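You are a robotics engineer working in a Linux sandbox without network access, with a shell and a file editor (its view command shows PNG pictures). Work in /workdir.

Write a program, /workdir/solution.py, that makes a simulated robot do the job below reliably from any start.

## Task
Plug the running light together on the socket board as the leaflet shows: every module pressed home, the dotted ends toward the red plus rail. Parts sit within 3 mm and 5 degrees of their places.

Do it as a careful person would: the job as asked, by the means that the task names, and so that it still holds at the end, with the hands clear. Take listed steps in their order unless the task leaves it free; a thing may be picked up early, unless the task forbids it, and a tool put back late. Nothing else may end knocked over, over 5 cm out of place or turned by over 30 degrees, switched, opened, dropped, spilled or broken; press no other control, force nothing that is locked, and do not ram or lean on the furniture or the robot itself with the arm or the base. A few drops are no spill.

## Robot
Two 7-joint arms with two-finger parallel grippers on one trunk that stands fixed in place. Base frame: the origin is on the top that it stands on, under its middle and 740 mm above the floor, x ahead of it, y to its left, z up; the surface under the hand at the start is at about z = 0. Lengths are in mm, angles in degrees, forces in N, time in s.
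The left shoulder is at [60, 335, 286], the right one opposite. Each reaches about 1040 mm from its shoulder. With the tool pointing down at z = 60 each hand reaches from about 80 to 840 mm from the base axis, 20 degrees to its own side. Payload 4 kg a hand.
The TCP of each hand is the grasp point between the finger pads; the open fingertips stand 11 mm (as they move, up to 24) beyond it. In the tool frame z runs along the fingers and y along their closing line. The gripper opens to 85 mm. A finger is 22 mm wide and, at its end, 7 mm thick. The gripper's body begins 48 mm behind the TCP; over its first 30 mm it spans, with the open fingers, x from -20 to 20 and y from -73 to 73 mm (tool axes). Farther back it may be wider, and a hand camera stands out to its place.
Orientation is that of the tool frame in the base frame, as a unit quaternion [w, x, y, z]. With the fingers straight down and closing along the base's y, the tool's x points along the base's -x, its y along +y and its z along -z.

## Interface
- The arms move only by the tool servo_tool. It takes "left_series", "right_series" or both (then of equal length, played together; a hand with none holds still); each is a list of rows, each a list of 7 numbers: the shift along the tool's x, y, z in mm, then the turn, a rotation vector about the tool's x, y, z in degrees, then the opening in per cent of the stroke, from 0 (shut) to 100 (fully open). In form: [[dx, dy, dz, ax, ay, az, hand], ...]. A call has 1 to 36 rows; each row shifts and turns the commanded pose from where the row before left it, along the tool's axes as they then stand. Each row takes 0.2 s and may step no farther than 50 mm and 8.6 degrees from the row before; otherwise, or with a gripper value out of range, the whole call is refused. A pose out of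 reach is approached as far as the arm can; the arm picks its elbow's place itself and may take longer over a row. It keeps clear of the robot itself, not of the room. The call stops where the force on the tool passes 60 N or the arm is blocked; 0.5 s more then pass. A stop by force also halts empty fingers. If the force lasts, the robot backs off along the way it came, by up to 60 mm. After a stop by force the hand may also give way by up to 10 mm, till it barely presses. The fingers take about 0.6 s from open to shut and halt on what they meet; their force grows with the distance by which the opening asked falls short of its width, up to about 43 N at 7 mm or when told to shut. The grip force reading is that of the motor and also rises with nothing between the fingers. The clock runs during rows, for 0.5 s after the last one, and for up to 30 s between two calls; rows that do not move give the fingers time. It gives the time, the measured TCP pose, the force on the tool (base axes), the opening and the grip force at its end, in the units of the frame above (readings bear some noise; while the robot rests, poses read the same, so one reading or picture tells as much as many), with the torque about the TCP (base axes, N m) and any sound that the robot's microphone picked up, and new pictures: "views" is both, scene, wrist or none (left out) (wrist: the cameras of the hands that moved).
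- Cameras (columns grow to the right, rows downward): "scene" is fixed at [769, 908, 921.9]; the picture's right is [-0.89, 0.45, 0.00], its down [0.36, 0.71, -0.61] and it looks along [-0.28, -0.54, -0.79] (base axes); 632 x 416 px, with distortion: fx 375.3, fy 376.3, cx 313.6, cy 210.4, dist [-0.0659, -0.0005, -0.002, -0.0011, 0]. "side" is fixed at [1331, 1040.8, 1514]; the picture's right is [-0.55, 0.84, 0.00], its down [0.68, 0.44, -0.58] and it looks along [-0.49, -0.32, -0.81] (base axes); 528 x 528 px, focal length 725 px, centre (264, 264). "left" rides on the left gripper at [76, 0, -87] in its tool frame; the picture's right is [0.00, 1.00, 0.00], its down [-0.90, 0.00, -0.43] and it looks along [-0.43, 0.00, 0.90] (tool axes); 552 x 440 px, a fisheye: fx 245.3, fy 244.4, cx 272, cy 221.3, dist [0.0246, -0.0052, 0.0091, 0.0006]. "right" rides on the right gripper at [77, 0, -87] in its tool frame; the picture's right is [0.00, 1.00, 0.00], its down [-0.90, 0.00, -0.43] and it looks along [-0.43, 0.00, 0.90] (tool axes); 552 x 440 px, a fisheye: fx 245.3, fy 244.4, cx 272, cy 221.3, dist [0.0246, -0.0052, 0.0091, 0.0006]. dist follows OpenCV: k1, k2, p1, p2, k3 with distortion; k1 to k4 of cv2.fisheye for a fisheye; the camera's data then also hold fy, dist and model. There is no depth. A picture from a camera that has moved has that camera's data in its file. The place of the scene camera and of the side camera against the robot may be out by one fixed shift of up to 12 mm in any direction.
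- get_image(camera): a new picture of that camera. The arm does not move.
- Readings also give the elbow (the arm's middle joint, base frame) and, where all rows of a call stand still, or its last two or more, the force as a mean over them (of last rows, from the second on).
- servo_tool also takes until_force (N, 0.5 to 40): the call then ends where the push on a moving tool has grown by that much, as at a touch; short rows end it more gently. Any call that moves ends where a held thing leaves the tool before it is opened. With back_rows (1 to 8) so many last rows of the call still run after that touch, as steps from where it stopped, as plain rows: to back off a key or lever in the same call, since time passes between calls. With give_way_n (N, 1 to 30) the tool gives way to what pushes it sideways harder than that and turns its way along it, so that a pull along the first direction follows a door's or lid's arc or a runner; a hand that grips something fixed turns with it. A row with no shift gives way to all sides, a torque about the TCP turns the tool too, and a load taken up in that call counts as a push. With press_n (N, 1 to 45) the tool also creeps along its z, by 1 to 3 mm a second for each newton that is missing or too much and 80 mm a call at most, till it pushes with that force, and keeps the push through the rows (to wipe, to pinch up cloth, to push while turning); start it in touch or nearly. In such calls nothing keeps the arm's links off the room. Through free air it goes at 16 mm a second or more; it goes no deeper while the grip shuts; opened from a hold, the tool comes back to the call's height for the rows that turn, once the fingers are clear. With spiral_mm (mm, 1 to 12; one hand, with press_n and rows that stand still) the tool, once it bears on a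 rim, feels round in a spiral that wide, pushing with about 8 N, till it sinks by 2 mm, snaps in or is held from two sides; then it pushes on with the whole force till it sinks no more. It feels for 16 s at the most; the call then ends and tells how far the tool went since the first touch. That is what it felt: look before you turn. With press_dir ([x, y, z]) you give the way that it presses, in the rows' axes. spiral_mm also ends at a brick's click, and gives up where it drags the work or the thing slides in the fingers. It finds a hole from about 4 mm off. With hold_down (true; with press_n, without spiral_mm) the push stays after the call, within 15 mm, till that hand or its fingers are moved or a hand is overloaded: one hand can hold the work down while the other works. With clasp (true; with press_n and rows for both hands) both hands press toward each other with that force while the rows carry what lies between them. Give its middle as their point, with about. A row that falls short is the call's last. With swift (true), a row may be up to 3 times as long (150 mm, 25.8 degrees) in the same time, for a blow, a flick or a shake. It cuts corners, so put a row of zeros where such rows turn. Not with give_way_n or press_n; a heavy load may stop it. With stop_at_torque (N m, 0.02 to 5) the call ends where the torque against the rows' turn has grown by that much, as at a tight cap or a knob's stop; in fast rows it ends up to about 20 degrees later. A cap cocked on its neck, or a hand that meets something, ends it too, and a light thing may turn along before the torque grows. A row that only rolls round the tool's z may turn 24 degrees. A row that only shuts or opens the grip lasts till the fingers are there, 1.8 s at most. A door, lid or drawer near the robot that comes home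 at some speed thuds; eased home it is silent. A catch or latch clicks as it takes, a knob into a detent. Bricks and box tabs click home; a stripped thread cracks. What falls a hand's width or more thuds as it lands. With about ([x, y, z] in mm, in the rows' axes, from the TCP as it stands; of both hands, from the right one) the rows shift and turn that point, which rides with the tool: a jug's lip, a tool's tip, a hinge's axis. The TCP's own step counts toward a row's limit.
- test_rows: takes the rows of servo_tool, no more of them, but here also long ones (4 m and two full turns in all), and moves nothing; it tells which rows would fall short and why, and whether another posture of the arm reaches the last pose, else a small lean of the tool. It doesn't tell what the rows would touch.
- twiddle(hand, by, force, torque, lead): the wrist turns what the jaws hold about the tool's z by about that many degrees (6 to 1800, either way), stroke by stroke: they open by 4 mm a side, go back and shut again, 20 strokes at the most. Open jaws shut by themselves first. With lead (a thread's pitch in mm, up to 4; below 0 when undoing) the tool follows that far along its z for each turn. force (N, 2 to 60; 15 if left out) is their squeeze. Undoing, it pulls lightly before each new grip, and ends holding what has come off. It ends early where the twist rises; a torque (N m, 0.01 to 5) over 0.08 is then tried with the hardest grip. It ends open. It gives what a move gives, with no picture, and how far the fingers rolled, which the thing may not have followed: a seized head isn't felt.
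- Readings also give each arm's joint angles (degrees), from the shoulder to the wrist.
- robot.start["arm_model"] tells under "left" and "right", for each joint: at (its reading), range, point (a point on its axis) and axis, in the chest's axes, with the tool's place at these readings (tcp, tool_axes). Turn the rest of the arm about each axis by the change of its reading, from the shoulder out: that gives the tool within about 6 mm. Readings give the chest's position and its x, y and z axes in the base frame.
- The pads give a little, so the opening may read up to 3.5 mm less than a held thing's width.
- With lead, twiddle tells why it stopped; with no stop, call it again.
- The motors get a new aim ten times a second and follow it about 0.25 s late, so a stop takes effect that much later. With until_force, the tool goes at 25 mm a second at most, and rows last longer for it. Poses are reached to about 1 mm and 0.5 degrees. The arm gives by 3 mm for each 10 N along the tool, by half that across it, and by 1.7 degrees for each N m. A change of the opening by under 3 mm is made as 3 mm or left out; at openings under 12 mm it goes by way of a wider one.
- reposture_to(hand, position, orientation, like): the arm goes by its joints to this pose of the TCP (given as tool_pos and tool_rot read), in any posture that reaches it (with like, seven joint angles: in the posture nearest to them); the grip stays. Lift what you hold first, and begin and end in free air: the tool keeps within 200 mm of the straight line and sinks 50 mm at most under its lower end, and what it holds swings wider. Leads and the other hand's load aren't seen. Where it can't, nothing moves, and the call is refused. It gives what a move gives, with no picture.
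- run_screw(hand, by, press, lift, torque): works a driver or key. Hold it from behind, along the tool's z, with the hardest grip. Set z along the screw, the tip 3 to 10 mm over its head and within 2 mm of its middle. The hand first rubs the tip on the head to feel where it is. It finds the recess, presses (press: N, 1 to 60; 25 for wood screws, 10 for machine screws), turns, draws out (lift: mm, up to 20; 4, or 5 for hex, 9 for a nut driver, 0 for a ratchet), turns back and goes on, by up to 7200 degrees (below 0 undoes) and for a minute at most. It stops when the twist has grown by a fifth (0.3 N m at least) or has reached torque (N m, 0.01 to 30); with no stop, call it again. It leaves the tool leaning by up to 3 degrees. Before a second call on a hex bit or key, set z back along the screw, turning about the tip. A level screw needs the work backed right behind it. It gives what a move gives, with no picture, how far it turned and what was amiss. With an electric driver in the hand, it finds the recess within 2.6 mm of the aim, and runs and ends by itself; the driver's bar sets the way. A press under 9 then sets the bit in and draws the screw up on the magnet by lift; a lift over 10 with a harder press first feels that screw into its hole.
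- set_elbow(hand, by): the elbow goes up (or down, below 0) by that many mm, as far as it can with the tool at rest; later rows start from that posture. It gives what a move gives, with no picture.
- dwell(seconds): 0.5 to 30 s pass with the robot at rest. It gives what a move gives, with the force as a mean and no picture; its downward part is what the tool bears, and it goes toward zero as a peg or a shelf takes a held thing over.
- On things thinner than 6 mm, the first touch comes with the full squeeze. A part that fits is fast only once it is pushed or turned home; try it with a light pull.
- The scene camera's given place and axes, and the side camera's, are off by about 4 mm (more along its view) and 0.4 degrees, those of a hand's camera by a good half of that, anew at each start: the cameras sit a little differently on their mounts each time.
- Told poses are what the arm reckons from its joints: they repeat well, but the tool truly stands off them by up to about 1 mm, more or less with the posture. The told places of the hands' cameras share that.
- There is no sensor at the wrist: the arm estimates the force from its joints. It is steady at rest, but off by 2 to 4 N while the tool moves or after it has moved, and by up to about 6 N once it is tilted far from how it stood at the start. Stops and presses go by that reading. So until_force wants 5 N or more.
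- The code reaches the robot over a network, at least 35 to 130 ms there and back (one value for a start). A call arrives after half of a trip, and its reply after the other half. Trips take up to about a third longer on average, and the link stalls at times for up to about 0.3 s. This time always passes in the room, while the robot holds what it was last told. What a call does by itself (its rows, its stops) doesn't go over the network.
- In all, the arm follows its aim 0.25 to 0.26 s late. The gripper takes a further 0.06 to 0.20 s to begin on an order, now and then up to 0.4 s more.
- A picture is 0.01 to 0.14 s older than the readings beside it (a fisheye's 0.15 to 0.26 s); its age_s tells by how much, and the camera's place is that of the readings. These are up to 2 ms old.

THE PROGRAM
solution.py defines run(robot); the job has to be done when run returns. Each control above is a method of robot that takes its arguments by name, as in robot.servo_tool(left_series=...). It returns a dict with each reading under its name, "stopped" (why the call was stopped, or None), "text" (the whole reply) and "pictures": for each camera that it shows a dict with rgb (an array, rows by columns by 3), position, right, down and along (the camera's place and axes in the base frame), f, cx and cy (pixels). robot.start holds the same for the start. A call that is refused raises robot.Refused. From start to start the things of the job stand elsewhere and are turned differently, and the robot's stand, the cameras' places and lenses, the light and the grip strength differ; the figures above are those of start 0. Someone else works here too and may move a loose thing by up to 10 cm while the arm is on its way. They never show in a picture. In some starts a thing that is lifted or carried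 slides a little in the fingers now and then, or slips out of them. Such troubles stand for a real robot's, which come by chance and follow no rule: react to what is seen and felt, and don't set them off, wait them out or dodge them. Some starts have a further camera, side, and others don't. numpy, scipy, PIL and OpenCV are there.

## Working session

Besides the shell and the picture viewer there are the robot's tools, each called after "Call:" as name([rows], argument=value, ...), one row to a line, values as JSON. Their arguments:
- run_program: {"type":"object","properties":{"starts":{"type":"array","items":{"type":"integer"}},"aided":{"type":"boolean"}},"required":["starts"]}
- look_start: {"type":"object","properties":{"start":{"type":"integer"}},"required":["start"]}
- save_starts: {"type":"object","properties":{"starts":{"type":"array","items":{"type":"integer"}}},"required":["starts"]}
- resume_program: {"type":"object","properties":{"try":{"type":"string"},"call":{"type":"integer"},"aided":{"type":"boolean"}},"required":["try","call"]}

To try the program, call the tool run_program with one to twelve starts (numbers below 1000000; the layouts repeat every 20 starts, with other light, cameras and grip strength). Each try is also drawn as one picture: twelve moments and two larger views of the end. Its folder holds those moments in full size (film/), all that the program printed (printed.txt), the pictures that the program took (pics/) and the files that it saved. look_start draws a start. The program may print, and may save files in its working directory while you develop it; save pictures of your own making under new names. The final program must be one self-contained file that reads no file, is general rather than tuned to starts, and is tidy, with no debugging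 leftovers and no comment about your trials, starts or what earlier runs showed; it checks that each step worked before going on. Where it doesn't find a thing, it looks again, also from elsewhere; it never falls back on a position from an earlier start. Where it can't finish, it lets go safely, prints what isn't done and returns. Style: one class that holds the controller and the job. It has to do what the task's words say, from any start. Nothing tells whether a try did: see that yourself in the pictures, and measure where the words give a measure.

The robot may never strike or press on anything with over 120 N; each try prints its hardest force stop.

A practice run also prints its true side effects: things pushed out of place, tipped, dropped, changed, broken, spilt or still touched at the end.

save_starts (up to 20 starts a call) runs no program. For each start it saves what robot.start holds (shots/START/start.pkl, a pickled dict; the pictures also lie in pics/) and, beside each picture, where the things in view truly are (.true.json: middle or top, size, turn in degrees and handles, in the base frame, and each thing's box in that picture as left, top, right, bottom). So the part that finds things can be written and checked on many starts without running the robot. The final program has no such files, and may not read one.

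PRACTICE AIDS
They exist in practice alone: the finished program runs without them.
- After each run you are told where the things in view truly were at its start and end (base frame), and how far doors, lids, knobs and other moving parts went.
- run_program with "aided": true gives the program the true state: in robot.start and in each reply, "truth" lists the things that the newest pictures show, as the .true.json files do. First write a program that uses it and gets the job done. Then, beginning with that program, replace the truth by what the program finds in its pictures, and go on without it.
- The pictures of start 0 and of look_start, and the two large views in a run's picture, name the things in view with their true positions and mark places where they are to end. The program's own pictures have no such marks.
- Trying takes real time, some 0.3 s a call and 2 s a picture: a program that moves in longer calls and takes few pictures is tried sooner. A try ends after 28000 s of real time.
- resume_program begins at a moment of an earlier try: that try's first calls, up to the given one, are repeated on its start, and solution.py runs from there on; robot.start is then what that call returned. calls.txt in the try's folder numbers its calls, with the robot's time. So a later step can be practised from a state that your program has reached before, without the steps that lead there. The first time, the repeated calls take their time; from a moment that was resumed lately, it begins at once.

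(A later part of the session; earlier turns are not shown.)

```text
truly, at the end (base frame, mm): fuse module middle [696.0, 471.0, 32.0], turned -135.0 degrees; orange resistor module middle [600.0, 375.0, 32.0], turned -135.0 degrees; brown resistor module middle [569.0, 344.0, 32.0], turned -135.0 degrees; capacitor module middle [723.0, 541.0, 30.0], turned 46.0 degrees; red lamp module middle [594.0, 445.0, 37.0], turned -135.0 degrees; link module middle [460.0, 388.0, 32.0], turned -135.0 degrees; transistor module middle [428.0, 356.0, 32.0], turned -135.0 degrees; orange resistor module middle [664.0, 439.0, 32.0], turned -135.0 degrees; brown resistor module middle [505.0, 280.0, 32.0], turned -135.0 degrees; capacitor module middle [715.0, 674.0, 28.0], turned 43.0 degrees; yellow lamp module middle [531.0, 382.0, 37.0], turned -135.0 degrees; link module middle [588.0, 515.0, 32.0], turned -135.0 degrees; transistor module middle [492.0, 420.0, 32.0], turned -135.0 degrees; orange resistor module middle [537.0, 312.0, 32.0], turned -135.0 degrees; brown resistor module middle [632.0, 407.0, 32.0], turned -135.0 degrees; capacitor module middle [626.0, 477.0, 32.0], turned -135.0 degrees
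6.9 ] F [-1.0, 1.5, 0.0] o 0.0 26.5 None {}
LOST 15
open t 273.2 [-248.5    -6.44   67.  ] F [-1.1, 1.7, 0.1] o 32.1 0.1 None {}
above16 t 280.5 [200.48 -75.29  98.6 ] F [-0.1, 0.9, 1.1] o 32.1 0.1 None {}
go t 282.1 [201.97 -76.5   51.8 ] F [-0.7, 1.0, 1.1] o 32.1 0.0 None {}
grip16 t 283.3 [201.97 -76.5   51.8 ] F [-1.2, 1.8, 0.6] o 18.9 32.9 None {}
over16 t 286.7 [ 45.12 -54.09  79.8 ] F [-1.3, 0.2, 0.3] o 18.9 33.0 None {}
feel t 288.3 [ 44.91 -53.88  62.1 ] F [-1.3, -0.6, 5.0] o 18.9 32.6 None {}
press t 290.0 [ 45.12 -53.81  55.7 ] F [-1.5, 0.8, 1.9] o 18.9 33.0 stopped in row 6 (left hand): the force on the tool changed by as much as was asked; the commanded pose now lies on the row's line, as far along as the tool got {'heard': 'snap', 'stopped in row 6 (left hand)': "the force on the tool changed by as much as was asked; the commanded pose now lies on the row's line, as far along as the tool got"}
open t 291.2 [ 45.19 -53.74  55.7 ] F [-1.0, 1.1, 0.9] o 32.7 0.0 None {}
above17 t 294.7 [292.07  25.87  95.5 ] F [-0.8, -0.1, 1.3] o 32.7 0.1 None {}
go t 296.3 [292.21  26.29  52.  ] F [-1.3, 0.1, 1.3] o 32.7 0.1 None {}
grip17 t 297.6 [292.14  26.22  51.9 ] F [-1.3, 0.1, 1.3] o 18.9 32.4 None {}
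over17 t 301.2 [134.99 -53.83  80.2 ] F [-0.3, 1.0, 1.0] o 18.9 32.1 None {}
feel t 303.0 [135.28 -53.55  61.8 ] F [0.0, -1.0, 7.0] o 18.9 32.6 None {}
press t 304.6 [134.99 -53.41  55.4 ] F [-0.5, -0.1, 0.5] o 18.9 33.3 stopped in row 5 (left hand): the force on the tool changed by as much as was asked; the commanded pose now lies on the row's line, as far along as the tool got {'heard': 'snap', 'stopped in row 5 (left hand)': "the force on the tool changed by as much as was asked; the commanded pose now lies on the row's line, as far along as the tool got"}
open t 306.0 [134.99 -53.41  55.4 ] F [-1.0, 0.3, 0.8] o 32.7 0.0 None {}
above18 t 310.9 [-201.59   75.46   93.9 ] F [-0.8, 1.6, 0.2] o 32.7 0.1 None {}
go t 312.2 [-202.51   76.95   52.9 ] F [-0.6, 2.1, 0.9] o 32.7 0.0 None {}
grip18 t 313.4 [-202.58   76.88   52.8 ] F [-0.6, 2.0, 0.8] o 19.2 33.0 None {}
over18 t 316.7 [-134.47   54.36   79.2 ] F [-0.8, 1.5, 0.6] o 19.2 32.7 None {}
feel t 318.3 [-135.11   54.     63.1 ] F [0.7, 0.8, 3.9] o 19.2 32.5 None {}
press t 320.0 [-135.04   54.07   56.3 ] F [-8.3, -1.3, 24.2] o 19.2 32.6 None {'heard': 'snap'}
open t 321.8 [-134.89   54.07   55.8 ] F [-0.4, 1.0, 1.1] o 32.7 0.0 None {}
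end t 325.0 [ -0.66   9.74 134.6 ] F [-1.2, 0.9, 0.2] o 32.7 0.2 None {}

start 4: the program ran to its end; ended at 335 s after 168 calls; force stops 0; side effects: none; picture: runs/005_start4/film.png
truly, at the start (base frame, mm): fuse module middle [759.0, 502.0, 28.0], turned -135.0 degrees; orange resistor module middle [406.0, 221.0, 28.0], turned -135.0 degrees; brown resistor module middle [687.0, 575.0, 28.0], turned -135.0 degrees; capacitor module middle [755.0, 570.0, 28.0], turned -135.0 degrees; red lamp module middle [683.0, 642.0, 33.0], turned 45.0 degrees; link module middle [338.0, 225.0, 28.0], turned -135.0 degrees; transistor module middle [374.0, 189.0, 28.0], turned -135.0 degrees; orange resistor module middle [401.0, 289.0, 28.0], turned -135.0 degrees; brown resistor module middle [333.0, 293.0, 28.0], turned -135.0 degrees; capacitor module middle [715.0, 674.0, 28.0], turned 45.0 degrees; yellow lamp module middle [719.0, 606.0, 33.0], turned -135.0 degrees; link module middle [437.0, 253.0, 28.0], turned -135.0 degrees; transistor module middle [365.0, 325.0, 28.0], turned -135.0 degrees; orange resistor module middle [302.0, 261.0, 28.0], turned -135.0 degrees; brown resistor module middle [723.0, 538.0, 28.0], turned -135.0 degrees; capacitor module middle [651.0, 611.0, 28.0], turned -135.0 degrees
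truly, at the end (base frame, mm): fuse module middle [696.0, 471.0, 32.0], turned -135.0 degrees; orange resistor module middle [427.0, 492.0, 10.0], turned -113.0 degrees; brown resistor module middle [472.0, 531.0, 10.0], turned 16.0 degrees; capacitor module middle [737.0, 554.0, 30.0], turned -135.0 degrees; red lamp module middle [594.0, 445.0, 37.0], turned -135.0 degrees; link module middle [460.0, 388.0, 32.0], turned -135.0 degrees; transistor module middle [429.0, 356.0, 32.0], turned -135.0 degrees; orange resistor module middle [664.0, 439.0, 32.0], turned -135.0 degrees; brown resistor module middle [505.0, 280.0, 32.0], turned -135.0 degrees; capacitor module middle [715.0, 674.0, 28.0], turned 43.0 degrees; yellow lamp module middle [457.0, 521.0, 46.0], turned -135.0 degrees; link module middle [588.0, 515.0, 32.0], turned -135.0 degrees; transistor module middle [492.0, 420.0, 32.0], turned -135.0 degrees; orange resistor module middle [537.0, 312.0, 32.0], turned -135.0 degrees; brown resistor module middle [632.0, 407.0, 32.0], turned -135.0 degrees; capacitor module middle [444.0, 516.0, 27.0], turned 40.0 degrees
 19.0 28.7 None {}
over16 t 295.9 [ 44.34 -53.88  80.6 ] F [-1.3, -0.4, 0.0] o 19.0 29.0 None {}
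feel t 297.7 [ 45.54 -53.95  62.3 ] F [-1.0, -1.3, 4.9] o 19.0 28.5 None {}
press t 299.5 [ 45.4  -53.95  55.6 ] F [-0.9, -0.3, 1.2] o 18.7 29.0 stopped in row 6 (left hand): the force on the tool changed by as much as was asked; the commanded pose now lies on the row's line, as far along as the tool got {'heard': 'snap', 'stopped in row 6 (left hand)': "the force on the tool changed by as much as was asked; the commanded pose now lies on the row's line, as far along as the tool got"}
open t 300.6 [ 45.4  -53.95  55.5 ] F [-0.4, 0.0, 0.2] o 32.0 0.1 None {}
above17 t 304.2 [291.58  25.66  94.2 ] F [-1.1, 0.1, -0.2] o 32.0 0.1 None {}
go t 305.6 [292.21  25.59  52.4 ] F [-0.9, -0.2, 0.6] o 32.0 0.1 None {}
grip17 t 307.0 [292.28  25.66  52.4 ] F [-0.9, -0.2, 0.5] o 18.7 28.8 None {}
over17 t 310.4 [134.78 -53.9   80.4 ] F [0.0, 0.4, 0.2] o 18.7 29.1 None {}
feel t 312.4 [135.28 -53.55  65.3 ] F [-0.5, -0.3, -1.1] o 18.7 29.4 stopped in row 6 (left hand): the force on the tool changed by as much as was asked; the commanded pose now lies on the row's line, as far along as the tool got {'stopped in row 6 (left hand)': "the force on the tool changed by as much as was asked; the commanded pose now lies on the row's line, as far along as the tool got"}
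press t 314.1 [135.28 -53.69  60.3 ] F [-1.2, -1.4, 0.6] o 18.7 28.8 stopped in row 5 (left hand): the force on the tool changed by as much as was asked; the commanded pose now lies on the row's line, as far along as the tool got {'heard': 'snap', 'stopped in row 5 (left hand)': "the force on the tool changed by as much as was asked; the commanded pose now lies on the row's line, as far along as the tool got"}
open t 315.4 [134.5  -54.04  60.2 ] F [-0.6, -0.7, -0.1] o 32.0 0.1 None {}
above18 t 320.7 [-201.38   77.94   92.5 ] F [-0.4, -0.1, 0.4] o 32.0 0.1 None {}
go t 322.1 [-202.01   76.17   52.7 ] F [-1.0, -0.6, -0.7] o 32.0 0.1 None {}
grip18 t 323.5 [-202.01   76.03   52.6 ] F [-1.0, -0.5, -0.7] o 19.0 29.6 None {}
over18 t 326.8 [-135.11   54.43   79.9 ] F [-0.7, 1.1, 0.4] o 18.7 28.7 None {}
feel t 328.4 [-134.68   53.86   65.6 ] F [-3.7, 0.3, 9.2] o 18.7 28.5 None {}
press t 330.2 [-134.89   53.51   59.8 ] F [-11.2, -3.5, 30.5] o 18.7 28.8 None {'heard': 'snap'}
open t 332.2 [-134.68   53.44   59.9 ] F [-0.6, -0.1, 1.4] o 32.0 0.1 None {}
end t 335.4 [ -0.17  10.51 134.6 ] F [-0.1, 0.6, -0.9] o 32.0 0.0 None {}

start 5: the program ran to its end; ended at 325 s after 164 calls; force stops 0; side effects: none; picture: runs/005_start5/film.png
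truly, at the start (base frame, mm): fuse module middle [759.0, 502.0, 28.0], turned -135.0 degrees; orange resistor module middle [406.0, 221.0, 28.0], turned -135.0 degrees; brown resistor module middle [687.0, 575.0, 28.0], turned -135.0 degrees; capacitor module middle [755.0, 570.0, 28.0], turned -135.0 degrees; red lamp module middle [683.0, 642.0, 33.0], turned 45.0 degrees; link module middle [338.0, 225.0, 28.0], turned -135.0 degrees; transistor module middle [374.0, 189.0, 28.0], turned -135.0 degrees; orange resistor module middle [401.0, 289.0, 28.0], turned -135.0 degrees; brown resistor module middle [333.0, 293.0, 28.0], turned -135.0 degrees; capacitor module middle [715.0, 674.0, 28.0], turned 45.0 degrees; yellow lamp module middle [719.0, 606.0, 33.0], turned -135.0 degrees; link module middle [437.0, 253.0, 28.0], turned -135.0 degrees; transistor module middle [365.0, 325.0, 28.0], turned -135.0 degrees; orange resistor module middle [302.0, 261.0, 28.0], turned -135.0 degrees; brown resistor module middle [723.0, 538.0, 28.0], turned -135.0 degrees; capacitor module middle [651.0, 611.0, 28.0], turned -135.0 degrees
truly, at the end (base frame, mm): fuse module middle [437.0, 496.0, 10.0], turned -138.0 degrees; orange resistor module middle [600.0, 375.0, 32.0], turned -135.0 degrees; brown resistor module middle [569.0, 344.0, 32.0], turned -135.0 degrees; capacitor module middle [697.0, 524.0, 20.0], turned -135.0 degrees; red lamp module middle [473.0, 534.0, 10.0], turned -16.0 degrees; link module middle [460.0, 388.0, 32.0], turned -135.0 degrees; transistor module middle [429.0, 356.0, 32.0], turned -135.0 degrees; orange resistor module middle [664.0, 439.0, 32.0], turned -135.0 degrees; brown resistor module middle [505.0, 280.0, 32.0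], turned -135.0 degrees; capacitor module middle [715.0, 674.0, 28.0], turned 43.0 degrees; yellow lamp module middle [531.0, 382.0, 37.0], turned -135.0 degrees; link module middle [588.0, 515.0, 32.0], turned -135.0 degrees; transistor module middle [492.0, 420.0, 32.0], turned -135.0 degrees; orange resistor module middle [537.0, 312.0, 32.0], turned -135.0 degrees; brown resistor module middle [632.0, 407.0, 32.0], turned -135.0 degrees; capacitor module middle [626.0, 477.0, 32.0], turned -135.0 degrees
s far along as the tool got {'heard': 'snap', 'stops so far': 1, 'stopped in row 6 (left hand)': "the force on the tool changed by as much as was asked; the commanded pose now lies on the row's line, as far along as the tool got"}
open t 289.9 [ 44.91 -54.02  56.5 ] F [-1.8, 0.9, -0.7] o 32.8 0.0 None {'stops so far': 1}
above17 t 293.4 [291.79  25.87  95.2 ] F [-0.8, 1.2, -0.8] o 32.8 0.2 None {'stops so far': 1}
go t 294.8 [291.72  24.81  51.3 ] F [-0.4, 0.3, 0.2] o 32.8 0.1 None {'stops so far': 1}
grip17 t 296.2 [291.86  24.95  52.4 ] F [-0.2, -0.1, 0.3] o 18.9 44.6 None {'stops so far': 1}
over17 t 299.5 [135.42 -53.83  79.3 ] F [-0.7, -0.4, 0.5] o 18.9 44.8 None {'stops so far': 1}
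feel t 301.1 [134.85 -54.68  62.1 ] F [-5.0, 1.4, 6.3] o 18.9 44.9 None {'stops so far': 1}
press t 302.8 [134.85 -54.96  56.4 ] F [-1.1, -0.1, 1.4] o 18.9 44.8 stopped in row 6 (left hand): the force on the tool changed by as much as was asked; the commanded pose now lies on the row's line, as far along as the tool got {'heard': 'snap', 'stops so far': 1, 'stopped in row 6 (left hand)': "the force on the tool changed by as much as was asked; the commanded pose now lies on the row's line, as far along as the tool got"}
open t 304.0 [134.92 -54.89  55.9 ] F [-0.6, 0.3, -0.4] o 32.8 0.0 None {'stops so far': 1}
above18 t 309.2 [-202.15   76.31   92.4 ] F [-1.0, 0.5, 0.4] o 32.8 0.2 None {'stops so far': 1}
go t 310.6 [-201.52   77.23   52.  ] F [-0.6, 0.3, -1.2] o 32.8 0.1 None {'stops so far': 1}
grip18 t 312.0 [-201.52   77.23   52.1 ] F [-0.5, 0.3, -1.0] o 18.9 45.4 None {'stops so far': 1}
over18 t 315.3 [-135.18   53.79   79.4 ] F [-0.5, 0.3, 0.1] o 18.9 44.9 None {'stops so far': 1}
feel t 317.0 [-135.6    53.65   70.2 ] F [-1.3, -0.3, 0.0] o 18.9 44.8 stopped in row 5 (left hand): the force on the tool changed by as much as was asked; the commanded pose now lies on the row's line, as far along as the tool got {'stops so far': 1, 'stopped in row 5 (left hand)': "the force on the tool changed by as much as was asked; the commanded pose now lies on the row's line, as far along as the tool got"}
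MISSED 18
go t 318.3 [-134.47   53.65  122.  ] F [0.0, 0.0, -2.8] o 18.9 44.9 None {'stops so far': 1}
go t 321.1 [  -0.3  -149.79   59.7 ] F [-0.2, 0.5, -0.8] o 18.9 44.8 None {'stops so far': 1}
open t 322.2 [  -0.23 -149.72   59.8 ] F [-0.3, 0.4, -0.5] o 32.8 0.2 None {'stops so far': 1}
end t 325.4 [ -0.52  10.16 135.2 ] F [-0.4, 2.1, -0.7] o 32.8 0.1 None {'stops so far': 1}

start 6: the program ran to its end; ended at 337 s after 175 calls; force stops 0; side effects: none; picture: runs/005_start6/film.png
truly, at the start (base frame, mm): fuse module middle [759.0, 502.0, 28.0], turned -135.0 degrees; orange resistor module middle [406.0, 221.0, 28.0], turned -135.0 degrees; brown resistor module middle [687.0, 575.0, 28.0], turned -135.0 degrees; capacitor module middle [755.0, 570.0, 28.0], turned -135.0 degrees; red lamp module middle [683.0, 642.0, 33.0], turned 45.0 degrees; link module middle [338.0, 225.0, 28.0], turned -135.0 degrees; transistor module middle [374.0, 189.0, 28.0], turned -135.0 degrees; orange resistor module middle [401.0, 289.0, 28.0], turned -135.0 degrees; brown resistor module middle [333.0, 293.0, 28.0], turned -135.0 degrees; capacitor module middle [715.0, 674.0, 28.0], turned 45.0 degrees; yellow lamp module middle [719.0, 606.0, 33.0], turned -135.0 degrees; link module middle [437.0, 253.0, 28.0], turned -135.0 degrees; transistor module middle [365.0, 325.0, 28.0], turned -135.0 degrees; orange resistor module middle [302.0, 261.0, 28.0], turned -135.0 degrees; brown resistor module middle [723.0, 538.0, 28.0], turned -135.0 degrees; capacitor module middle [651.0, 611.0, 28.0], turned -135.0 degrees
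truly, at the end (base frame, mm): fuse module middle [696.0, 471.0, 32.0], turned -135.0 degrees; orange resistor module middle [527.0, 589.0, 10.0], turned 58.0 degrees; brown resistor module middle [568.0, 344.0, 32.0], turned -135.0 degrees; capacitor module middle [491.0, 563.0, 10.0], turned 145.0 degrees; red lamp module middle [444.0, 507.0, 15.0], turned -138.0 degrees; link module middle [481.0, 532.0, 11.0], turned -138.0 degrees; transistor module middle [424.0, 306.0, 23.0], turned 49.0 degrees; orange resistor module middle [664.0, 439.0, 32.0], turned -135.0 degrees; brown resistor module middle [505.0, 280.0, 32.0], turned -135.0 degrees; capacitor module middle [715.0, 674.0, 28.0], turned 43.0 degrees; yellow lamp module middle [412.0, 478.0, 10.0], turned 47.0 degrees; link module middle [588.0, 515.0, 32.0], turned -135.0 degrees; transistor module middle [454.0, 519.0, 30.0], turned -138.0 degrees; orange resistor module middle [537.0, 312.0, 32.0], turned -135.0 degrees; brown resistor module middle [632.0, 407.0, 32.0], turned -135.0 degrees; capacitor module middle [376.0, 442.0, 10.0], turned -131.0 degrees
 None {}
go t 279.3 [-249.13   -0.86  113.6 ] F [-1.7, -2.3, 2.5] o 32.8 0.1 None {}
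grip15 t 280.5 [-249.13   -0.86  113.6 ] F [-1.7, -2.4, 2.6] o 0.0 31.3 None {}
over15 t 283.7 [-254.57  -21.01   67.8 ] F [-0.8, 0.5, 2.8] o 0.0 31.2 None {}
LOST 15
open t 286.6 [-254.57  -20.87   67.8 ] F [-0.7, 0.3, 2.8] o 31.9 0.1 None {}
above16 t 293.5 [201.76 -77.7   96.4 ] F [-0.2, -1.0, 2.7] o 31.9 0.2 None {}
go t 294.9 [201.33 -76.71  51.5 ] F [0.3, -0.7, 2.5] o 31.9 0.2 None {}
grip16 t 296.2 [202.75 -76.57  51.7 ] F [-2.7, -2.2, 3.0] o 19.1 38.7 None {}
over16 t 299.6 [ 44.55 -53.67  81.1 ] F [-0.6, 0.9, 3.7] o 19.1 38.6 None {}
feel t 301.4 [ 44.55 -54.23  70.2 ] F [-0.6, -2.0, 3.3] o 18.9 39.0 stopped in row 6 (left hand): the force on the tool changed by as much as was asked; the commanded pose now lies on the row's line, as far along as the tool got {'stopped in row 6 (left hand)': "the force on the tool changed by as much as was asked; the commanded pose now lies on the row's line, as far along as the tool got"}
MISSED 16
go t 302.7 [ 44.7  -54.09 122.2 ] F [-1.6, -0.2, -0.5] o 18.9 38.9 None {}
go t 304.6 [   0.34 -150.28   58.9 ] F [-0.6, -1.5, 3.8] o 18.9 38.7 None {}
open t 306.0 [   0.48 -150.14   59.1 ] F [-0.2, -1.7, 3.7] o 32.8 0.0 None {}
above17 t 310.0 [291.72  24.53  93.9 ] F [0.4, -3.3, 1.4] o 32.8 0.0 None {}
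go t 311.4 [292.    26.22  51.7 ] F [-0.1, 0.0, 3.2] o 32.8 0.1 None {}
grip17 t 312.7 [292.28  26.37  52.  ] F [-1.2, -0.3, 3.7] o 19.1 38.4 None {}
over17 t 314.8 [189.   -26.93 122.  ] F [0.9, -2.0, 1.7] o 0.0 31.0 stopped in row 9 (left hand): the held thing left the tool; the commanded pose is now the measured one {'stopped in row 9 (left hand)': 'the held thing left the tool; the commanded pose is now the measured one'}
LOST 17
open t 317.8 [189.   -27.08 122.  ] F [-0.8, -2.5, 1.5] o 31.9 0.0 None {}
above18 t 322.3 [-202.36   75.67   95.6 ] F [-0.4, -0.5, 0.9] o 31.9 0.1 None {}
go t 323.7 [-201.87   77.73   52.  ] F [0.3, -0.8, 3.2] o 31.9 0.0 None {}
grip18 t 324.9 [-201.94   77.65   52.2 ] F [0.3, -0.9, 3.5] o 18.9 38.7 None {}
over18 t 328.5 [-135.04   53.22   80.1 ] F [-1.7, -0.2, 1.8] o 18.9 38.6 None {}
feel t 330.3 [-134.9   55.2   61.8] F [-0.8, -3.7, 6.5] o 18.9 38.6 None {}
press t 332.1 [-134.82   55.13   55.3 ] F [-9.1, -3.5, 24.4] o 18.9 38.6 None {'heard': 'snap'}
open t 333.6 [-134.75   55.06   54.5 ] F [-1.6, -0.6, 3.4] o 32.8 0.0 None {}
end t 336.9 [ -0.17   9.52 135.  ] F [0.9, -0.9, 2.1] o 32.8 0.0 None {}

start 7: the program ran to its end; ended at 333 s after 162 calls; force stops 0; side effects: none; picture: runs/005_start7/film.png
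truly, at the start (base frame, mm): fuse module middle [759.0, 502.0, 28.0], turned -135.0 degrees; orange resistor module middle [406.0, 221.0, 28.0], turned -135.0 degrees; brown resistor module middle [687.0, 575.0, 28.0], turned -135.0 degrees; capacitor module middle [755.0, 570.0, 28.0], turned -135.0 degrees; red lamp module middle [683.0, 642.0, 33.0], turned 45.0 degrees; link module middle [338.0, 225.0, 28.0], turned -135.0 degrees; transistor module middle [374.0, 189.0, 28.0], turned -135.0 degrees; orange resistor module middle [401.0, 289.0, 28.0], turned -135.0 degrees; brown resistor module middle [333.0, 293.0, 28.0], turned -135.0 degrees; capacitor module middle [715.0, 674.0, 28.0], turned 45.0 degrees; yellow lamp module middle [719.0, 606.0, 33.0], turned -135.0 degrees; link module middle [437.0, 253.0, 28.0], turned -135.0 degrees; transistor module middle [365.0, 325.0, 28.0], turned -135.0 degrees; orange resistor module middle [302.0, 261.0, 28.0], turned -135.0 degrees; brown resistor module middle [723.0, 538.0, 28.0], turned -135.0 degrees; capacitor module middle [651.0, 611.0, 28.0], turned -135.0 degrees
truly, at the end (base frame, mm): fuse module middle [696.0, 471.0, 32.0], turned -135.0 degrees; orange resistor module middle [600.0, 375.0, 32.0], turned -135.0 degrees; brown resistor module middle [569.0, 344.0, 32.0], turned -135.0 degrees; capacitor module middle [741.0, 558.0, 30.0], turned -30.0 degrees; red lamp module middle [594.0, 445.0, 37.0], turned -135.0 degrees; link module middle [461.0, 388.0, 32.0], turned -135.0 degrees; transistor module middle [429.0, 356.0, 32.0], turned -135.0 degrees; orange resistor module middle [477.0, 540.0, 10.0], turned -135.0 degrees; brown resistor module middle [505.0, 280.0, 32.0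], turned -135.0 degrees; capacitor module middle [715.0, 674.0, 27.0], turned 43.0 degrees; yellow lamp module middle [530.0, 382.0, 37.0], turned -135.0 degrees; link module middle [588.0, 515.0, 32.0], turned -135.0 degrees; transistor module middle [492.0, 420.0, 32.0], turned -135.0 degrees; orange resistor module middle [537.0, 312.0, 32.0], turned -135.0 degrees; brown resistor module middle [632.0, 407.0, 32.0], turned -135.0 degrees; capacitor module middle [626.0, 478.0, 32.0], turned -135.0 degrees
[0.5, -0.7, -1.2] o 19.2 28.3 None {}
over16 t 293.4 [ 45.33 -53.31  79.5 ] F [1.9, -1.7, -0.3] o 19.2 28.9 None {}
feel t 295.0 [ 44.98 -53.95  61.9 ] F [1.2, -1.1, 2.5] o 19.2 28.8 None {}
press t 296.8 [ 45.19 -53.74  55.4 ] F [1.9, -0.6, -1.3] o 18.7 29.1 stopped in row 6 (left hand): the force on the tool changed by as much as was asked; the commanded pose now lies on the row's line, as far along as the tool got {'heard': 'snap', 'stopped in row 6 (left hand)': "the force on the tool changed by as much as was asked; the commanded pose now lies on the row's line, as far along as the tool got"}
open t 298.2 [ 45.19 -53.74  55.4 ] F [1.6, -0.5, -2.2] o 31.9 0.1 None {}
above17 t 301.8 [292.85  25.52  95.6 ] F [0.7, 0.0, 0.4] o 31.9 0.0 None {}
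go t 303.2 [291.86  25.8   52.  ] F [2.1, 2.0, 0.4] o 31.9 0.0 None {}
grip17 t 304.4 [291.86  25.8   52.  ] F [2.1, 1.9, 0.4] o 18.7 28.6 None {}
over17 t 308.1 [134.36 -54.33  79.8 ] F [1.8, -0.6, -0.1] o 18.7 27.8 None {}
feel t 309.7 [134.85 -53.83  61.7 ] F [1.1, -0.1, 5.3] o 18.7 29.0 None {}
press t 311.4 [135.06 -53.62  55.5 ] F [2.3, 0.4, -1.6] o 18.7 28.7 stopped in row 6 (left hand): the force on the tool changed by as much as was asked; the commanded pose now lies on the row's line, as far along as the tool got {'heard': 'snap', 'stopped in row 6 (left hand)': "the force on the tool changed by as much as was asked; the commanded pose now lies on the row's line, as far along as the tool got"}
open t 312.8 [135.06 -53.62  55.5 ] F [2.2, 0.8, -1.3] o 31.9 0.1 None {}
above18 t 317.8 [-201.3    75.75   93.6 ] F [1.9, 0.7, -0.3] o 31.9 0.0 None {}
go t 319.3 [-202.01   76.74   52.4 ] F [0.2, -1.8, 0.1] o 31.9 0.1 None {}
grip18 t 320.7 [-201.94   76.66   51.6 ] F [0.3, -1.5, 0.0] o 18.7 29.3 None {}
over18 t 324.3 [-134.82   53.72   80.8 ] F [1.9, -0.2, -0.7] o 18.7 28.7 None {}
feel t 326.1 [-134.68   54.28   64.3 ] F [-1.4, -1.0, 7.0] o 18.7 28.4 None {}
press t 328.1 [-134.9   54.5   58.4] F [-1.1, -1.5, 3.3] o 18.7 29.1 stopped in row 6 (left hand): the force on the tool changed by as much as was asked; the commanded pose now lies on the row's line, as far along as the tool got {'heard': 'snap', 'stopped in row 6 (left hand)': "the force on the tool changed by as much as was asked; the commanded pose now lies on the row's line, as far along as the tool got"}
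open t 329.3 [-134.9   54.5   57.6] F [1.0, -0.8, 0.5] o 31.9 0.0 None {}
end t 332.5 [  0.33  10.02 135.  ] F [0.6, -0.6, -0.4] o 31.9 0.1 None {}

start 8: the program ran to its end; ended at 329 s after 164 calls; force stops 0; side effects: none; picture: runs/005_start8/film.png
truly, at the start (base frame, mm): fuse module middle [759.0, 502.0, 28.0], turned -135.0 degrees; orange resistor module middle [406.0, 221.0, 28.0], turned -135.0 degrees; brown resistor module middle [687.0, 575.0, 28.0], turned -135.0 degrees; capacitor module middle [755.0, 570.0, 28.0], turned -135.0 degrees; red lamp module middle [683.0, 642.0, 33.0], turned 45.0 degrees; link module middle [338.0, 225.0, 28.0], turned -135.0 degrees; transistor module middle [374.0, 189.0, 28.0], turned -135.0 degrees; orange resistor module middle [401.0, 289.0, 28.0], turned -135.0 degrees; brown resistor module middle [333.0, 293.0, 28.0], turned -135.0 degrees; capacitor module middle [715.0, 674.0, 28.0], turned 45.0 degrees; yellow lamp module middle [719.0, 606.0, 33.0], turned -135.0 degrees; link module middle [437.0, 253.0, 28.0], turned -135.0 degrees; transistor module middle [365.0, 325.0, 28.0], turned -135.0 degrees; orange resistor module middle [302.0, 261.0, 28.0], turned -135.0 degrees; brown resistor module middle [723.0, 538.0, 28.0], turned -135.0 degrees; capacitor module middle [651.0, 611.0, 28.0], turned -135.0 degrees
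truly, at the end (base frame, mm): fuse module middle [696.0, 471.0, 32.0], turned -135.0 degrees; orange resistor module middle [600.0, 375.0, 32.0], turned -135.0 degrees; brown resistor module middle [569.0, 344.0, 32.0], turned -135.0 degrees; capacitor module middle [755.0, 545.0, 30.0], turned 118.0 degrees; red lamp module middle [477.0, 537.0, 10.0], turned -121.0 degrees; link module middle [458.0, 512.0, 22.0], turned -119.0 degrees; transistor module middle [428.0, 356.0, 32.0], turned -135.0 degrees; orange resistor module middle [664.0, 439.0, 32.0], turned -135.0 degrees; brown resistor module middle [505.0, 280.0, 32.0], turned -135.0 degrees; capacitor module middle [714.0, 674.0, 28.0], turned 43.0 degrees; yellow lamp module middle [530.0, 382.0, 37.0], turned -135.0 degrees; link module middle [588.0, 515.0, 32.0], turned -135.0 degrees; transistor module middle [492.0, 420.0, 32.0], turned -135.0 degrees; orange resistor module middle [537.0, 312.0, 32.0], turned -135.0 degrees; brown resistor module middle [632.0, 407.0, 32.0], turned -135.0 degrees; capacitor module middle [626.0, 477.0, 32.0], turned -135.0 degrees
 o 18.7 34.5 None {'stops so far': 1}
over16 t 290.7 [ 44.98 -53.53  79.6 ] F [-0.8, 1.2, 2.4] o 18.7 35.0 None {'stops so far': 1}
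feel t 292.3 [ 44.48 -53.88  62.  ] F [0.9, 1.0, 4.4] o 18.7 34.5 None {'stops so far': 1}
press t 294.0 [ 44.27 -53.81  55.6 ] F [0.2, -0.2, 4.6] o 18.7 34.9 stopped in row 6 (left hand): the force on the tool changed by as much as was asked; the commanded pose now lies on the row's line, as far along as the tool got {'heard': 'snap', 'stops so far': 1, 'stopped in row 6 (left hand)': "the force on the tool changed by as much as was asked; the commanded pose now lies on the row's line, as far along as the tool got"}
open t 295.3 [ 44.27 -53.81  55.6 ] F [0.2, -0.4, 3.9] o 32.8 0.0 None {'stops so far': 1}
above17 t 299.0 [292.92  24.32  95.3 ] F [0.5, -0.2, 1.9] o 32.8 0.2 None {'stops so far': 1}
go t 300.3 [291.65  25.73  52.6 ] F [0.2, 0.0, 1.5] o 32.8 0.0 None {'stops so far': 1}
grip17 t 301.5 [291.65  25.87  52.7 ] F [0.5, -0.1, 1.9] o 19.1 34.7 None {'stops so far': 1}
over17 t 304.9 [135.49 -54.04  79.  ] F [0.5, 1.1, 1.7] o 19.1 34.9 None {'stops so far': 1}
feel t 306.5 [134.57 -54.12  62.3 ] F [0.2, -0.8, 9.9] o 19.1 35.6 None {'stops so far': 1}
press t 308.2 [134.29 -54.26  56.5 ] F [2.4, 1.9, 4.0] o 18.7 34.6 stopped in row 6 (left hand): the force on the tool changed by as much as was asked; the commanded pose now lies on the row's line, as far along as the tool got {'heard': 'snap', 'stops so far': 1, 'stopped in row 6 (left hand)': "the force on the tool changed by as much as was asked; the commanded pose now lies on the row's line, as far along as the tool got"}
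open t 309.4 [134.29 -54.26  56.4 ] F [1.9, 2.3, 2.9] o 32.8 0.0 None {'stops so far': 1}
above18 t 315.0 [-201.73   75.89   94.9 ] F [0.5, -0.7, 1.8] o 32.8 0.0 None {'stops so far': 1}
go t 316.4 [-201.94   77.09   51.9 ] F [1.8, 1.0, 2.4] o 32.8 0.2 None {'stops so far': 1}
grip18 t 317.5 [-202.08   77.09   52.2 ] F [1.7, 1.0, 2.2] o 19.1 34.9 None {'stops so far': 1}
over18 t 320.8 [-135.11   53.15   79.2 ] F [0.1, 2.3, 1.3] o 19.1 35.0 None {'stops so far': 1}
feel t 322.4 [-135.67   53.86   62.7 ] F [0.0, 1.9, 4.5] o 19.1 34.8 None {'stops so far': 1}
press t 324.2 [-135.74   54.5    56.2 ] F [-6.8, 0.5, 24.2] o 19.1 34.6 None {'heard': 'snap', 'stops so far': 1}
open t 325.8 [-135.53   54.43   55.7 ] F [-1.6, 1.0, 1.1] o 32.8 0.1 None {'stops so far': 1}
end t 328.9 [  0.04  10.87 135.1 ] F [-0.3, 1.9, 0.4] o 32.8 0.1 None {'stops so far': 1}

start 9: the program ran to its end; ended at 326 s after 166 calls; force stops 0; side effects: none; picture: runs/005_start9/film.png
truly, at the start (base frame, mm): fuse module middle [759.0, 502.0, 28.0], turned -135.0 degrees; orange resistor module middle [406.0, 221.0, 28.0], turned -135.0 degrees; brown resistor module middle [687.0, 575.0, 28.0], turned -135.0 degrees; capacitor module middle [755.0, 570.0, 28.0], turned -135.0 degrees; red lamp module middle [683.0, 642.0, 33.0], turned 45.0 degrees; link module middle [338.0, 225.0, 28.0], turned -135.0 degrees; transistor module middle [374.0, 189.0, 28.0], turned -135.0 degrees; orange resistor module middle [401.0, 289.0, 28.0], turned -135.0 degrees; brown resistor module middle [333.0, 293.0, 28.0], turned -135.0 degrees; capacitor module middle [715.0, 674.0, 28.0], turned 45.0 degrees; yellow lamp module middle [719.0, 606.0, 33.0], turned -135.0 degrees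; link module middle [437.0, 253.0, 28.0], turned -135.0 degrees; transistor module middle [365.0, 325.0, 28.0], turned -135.0 degrees; orange resistor module middle [302.0, 261.0, 28.0], turned -135.0 degrees; brown resistor module middle [723.0, 538.0, 28.0], turned -135.0 degrees; capacitor module middle [651.0, 611.0, 28.0], turned -135.0 degrees
truly, at the end (base frame, mm): fuse module middle [696.0, 471.0, 32.0], turned -135.0 degrees; orange resistor module middle [600.0, 375.0, 32.0], turned -135.0 degrees; brown resistor module middle [569.0, 344.0, 32.0], turned -135.0 degrees; capacitor module middle [734.0, 552.0, 30.0], turned -137.0 degrees; red lamp module middle [466.0, 505.0, 18.0], turned -105.0 degrees; link module middle [460.0, 388.0, 32.0], turned -135.0 degrees; transistor module middle [429.0, 356.0, 32.0], turned -135.0 degrees; orange resistor module middle [485.0, 547.0, 10.0], turned -139.0 degrees; brown resistor module middle [505.0, 280.0, 32.0], turned -135.0 degrees; capacitor module middle [715.0, 674.0, 28.0], turned 42.0 degrees; yellow lamp module middle [475.0, 539.0, 27.0], turned -134.0 degrees; link module middle [588.0, 515.0, 32.0], turned -135.0 degrees; transistor module middle [492.0, 420.0, 32.0], turned -135.0 degrees; orange resistor module middle [537.0, 312.0, 32.0], turned -135.0 degrees; brown resistor module middle [632.0, 407.0, 32.0], turned -135.0 degrees; capacitor module middle [626.0, 477.0, 32.0], turned -135.0 degrees
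 -7.08   66.2 ] F [2.6, 0.5, 0.6] o 0.0 24.9 None {}
LOST 15
open t 273.5 [-248.78   -7.15   66.2 ] F [2.5, 0.5, 0.6] o 32.0 0.0 None {}
above16 t 280.7 [202.04 -76.99  98.2 ] F [1.4, -0.9, 1.4] o 32.0 0.1 None {}
go t 282.3 [202.04 -76.99  51.4 ] F [1.5, -1.1, 1.9] o 32.0 0.0 None {}
grip16 t 283.8 [201.97 -76.92  51.4 ] F [1.4, -1.0, 1.9] o 18.9 31.2 None {}
over16 t 287.1 [ 44.98 -54.09  79.8 ] F [1.6, -0.1, 0.3] o 18.9 30.8 None {}
feel t 288.7 [ 44.7  -54.52  61.6 ] F [0.5, 0.3, 5.3] o 18.9 31.1 None {}
press t 290.5 [ 44.98 -54.52  55.4 ] F [1.4, -0.4, 2.5] o 18.9 30.5 stopped in row 6 (left hand): the force on the tool changed by as much as was asked; the commanded pose now lies on the row's line, as far along as the tool got {'heard': 'snap', 'stopped in row 6 (left hand)': "the force on the tool changed by as much as was asked; the commanded pose now lies on the row's line, as far along as the tool got"}
open t 291.8 [ 44.98 -54.52  55.4 ] F [1.6, -0.6, 1.7] o 32.8 0.0 None {}
above17 t 295.3 [292.07  26.15  94.4 ] F [2.1, 0.5, 0.4] o 32.8 0.0 None {}
go t 296.7 [291.79  25.73  51.8 ] F [1.5, -1.2, 1.7] o 32.8 0.1 None {}
grip17 t 298.1 [291.86  25.66  51.8 ] F [1.4, -1.1, 1.8] o 18.9 30.9 None {}
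over17 t 301.6 [134.99 -54.68  80.1 ] F [1.3, -1.8, 1.3] o 18.9 30.8 None {}
feel t 303.4 [135.28 -53.69  62.2 ] F [2.0, -1.2, 5.0] o 18.9 31.2 None {}
press t 305.0 [135.14 -53.69  55.7 ] F [1.2, -3.3, 1.9] o 18.9 31.2 stopped in row 5 (left hand): the force on the tool changed by as much as was asked; the commanded pose now lies on the row's line, as far along as the tool got {'heard': 'snap', 'stopped in row 5 (left hand)': "the force on the tool changed by as much as was asked; the commanded pose now lies on the row's line, as far along as the tool got"}
open t 306.2 [135.14 -53.69  55.6 ] F [0.9, -3.1, 1.2] o 32.8 0.0 None {}
above18 t 311.2 [-201.09   75.68   91.9 ] F [0.8, -0.6, 0.3] o 32.8 0.0 None {}
go t 312.6 [-202.15   76.88   52.2 ] F [0.4, 0.4, 1.6] o 32.8 0.0 None {}
grip18 t 313.9 [-202.22   76.81   52.1 ] F [0.0, 0.6, 1.9] o 18.9 30.3 None {}
over18 t 317.4 [-135.39   53.58   80.  ] F [1.8, -3.3, 2.2] o 18.9 30.8 None {}
feel t 319.2 [-135.18   54.21   62.4 ] F [0.4, -1.4, 4.2] o 18.9 30.6 None {}
press t 321.0 [-134.89   54.07   55.9 ] F [-6.2, -3.9, 24.0] o 18.9 31.5 None {'heard': 'snap'}
open t 322.5 [-134.89   54.07   55.5 ] F [0.3, 0.6, 0.8] o 32.8 0.1 None {}
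end t 325.6 [ -0.31  10.37 134.3 ] F [1.9, 1.4, 2.2] o 32.8 0.1 None {}

start 10: the program ran to its end; ended at 331 s after 160 calls; force stops 0; side effects: none; picture: runs/005_start10/film.png
truly, at the start (base frame, mm): fuse module middle [759.0, 502.0, 28.0], turned -135.0 degrees; orange resistor module middle [406.0, 221.0, 28.0], turned -135.0 degrees; brown resistor module middle [687.0, 575.0, 28.0], turned -135.0 degrees; capacitor module middle [755.0, 570.0, 28.0], turned -135.0 degrees; red lamp module middle [683.0, 642.0, 33.0], turned 45.0 degrees; link module middle [338.0, 225.0, 28.0], turned -135.0 degrees; transistor module middle [374.0, 189.0, 28.0], turned -135.0 degrees; orange resistor module middle [401.0, 289.0, 28.0], turned -135.0 degrees; brown resistor module middle [333.0, 293.0, 28.0], turned -135.0 degrees; capacitor module middle [715.0, 674.0, 28.0], turned 45.0 degrees; yellow lamp module middle [719.0, 606.0, 33.0], turned -135.0 degrees; link module middle [437.0, 253.0, 28.0], turned -135.0 degrees; transistor module middle [365.0, 325.0, 28.0], turned -135.0 degrees; orange resistor module middle [302.0, 261.0, 28.0], turned -135.0 degrees; brown resistor module middle [723.0, 538.0, 28.0], turned -135.0 degrees; capacitor module middle [651.0, 611.0, 28.0], turned -135.0 degrees
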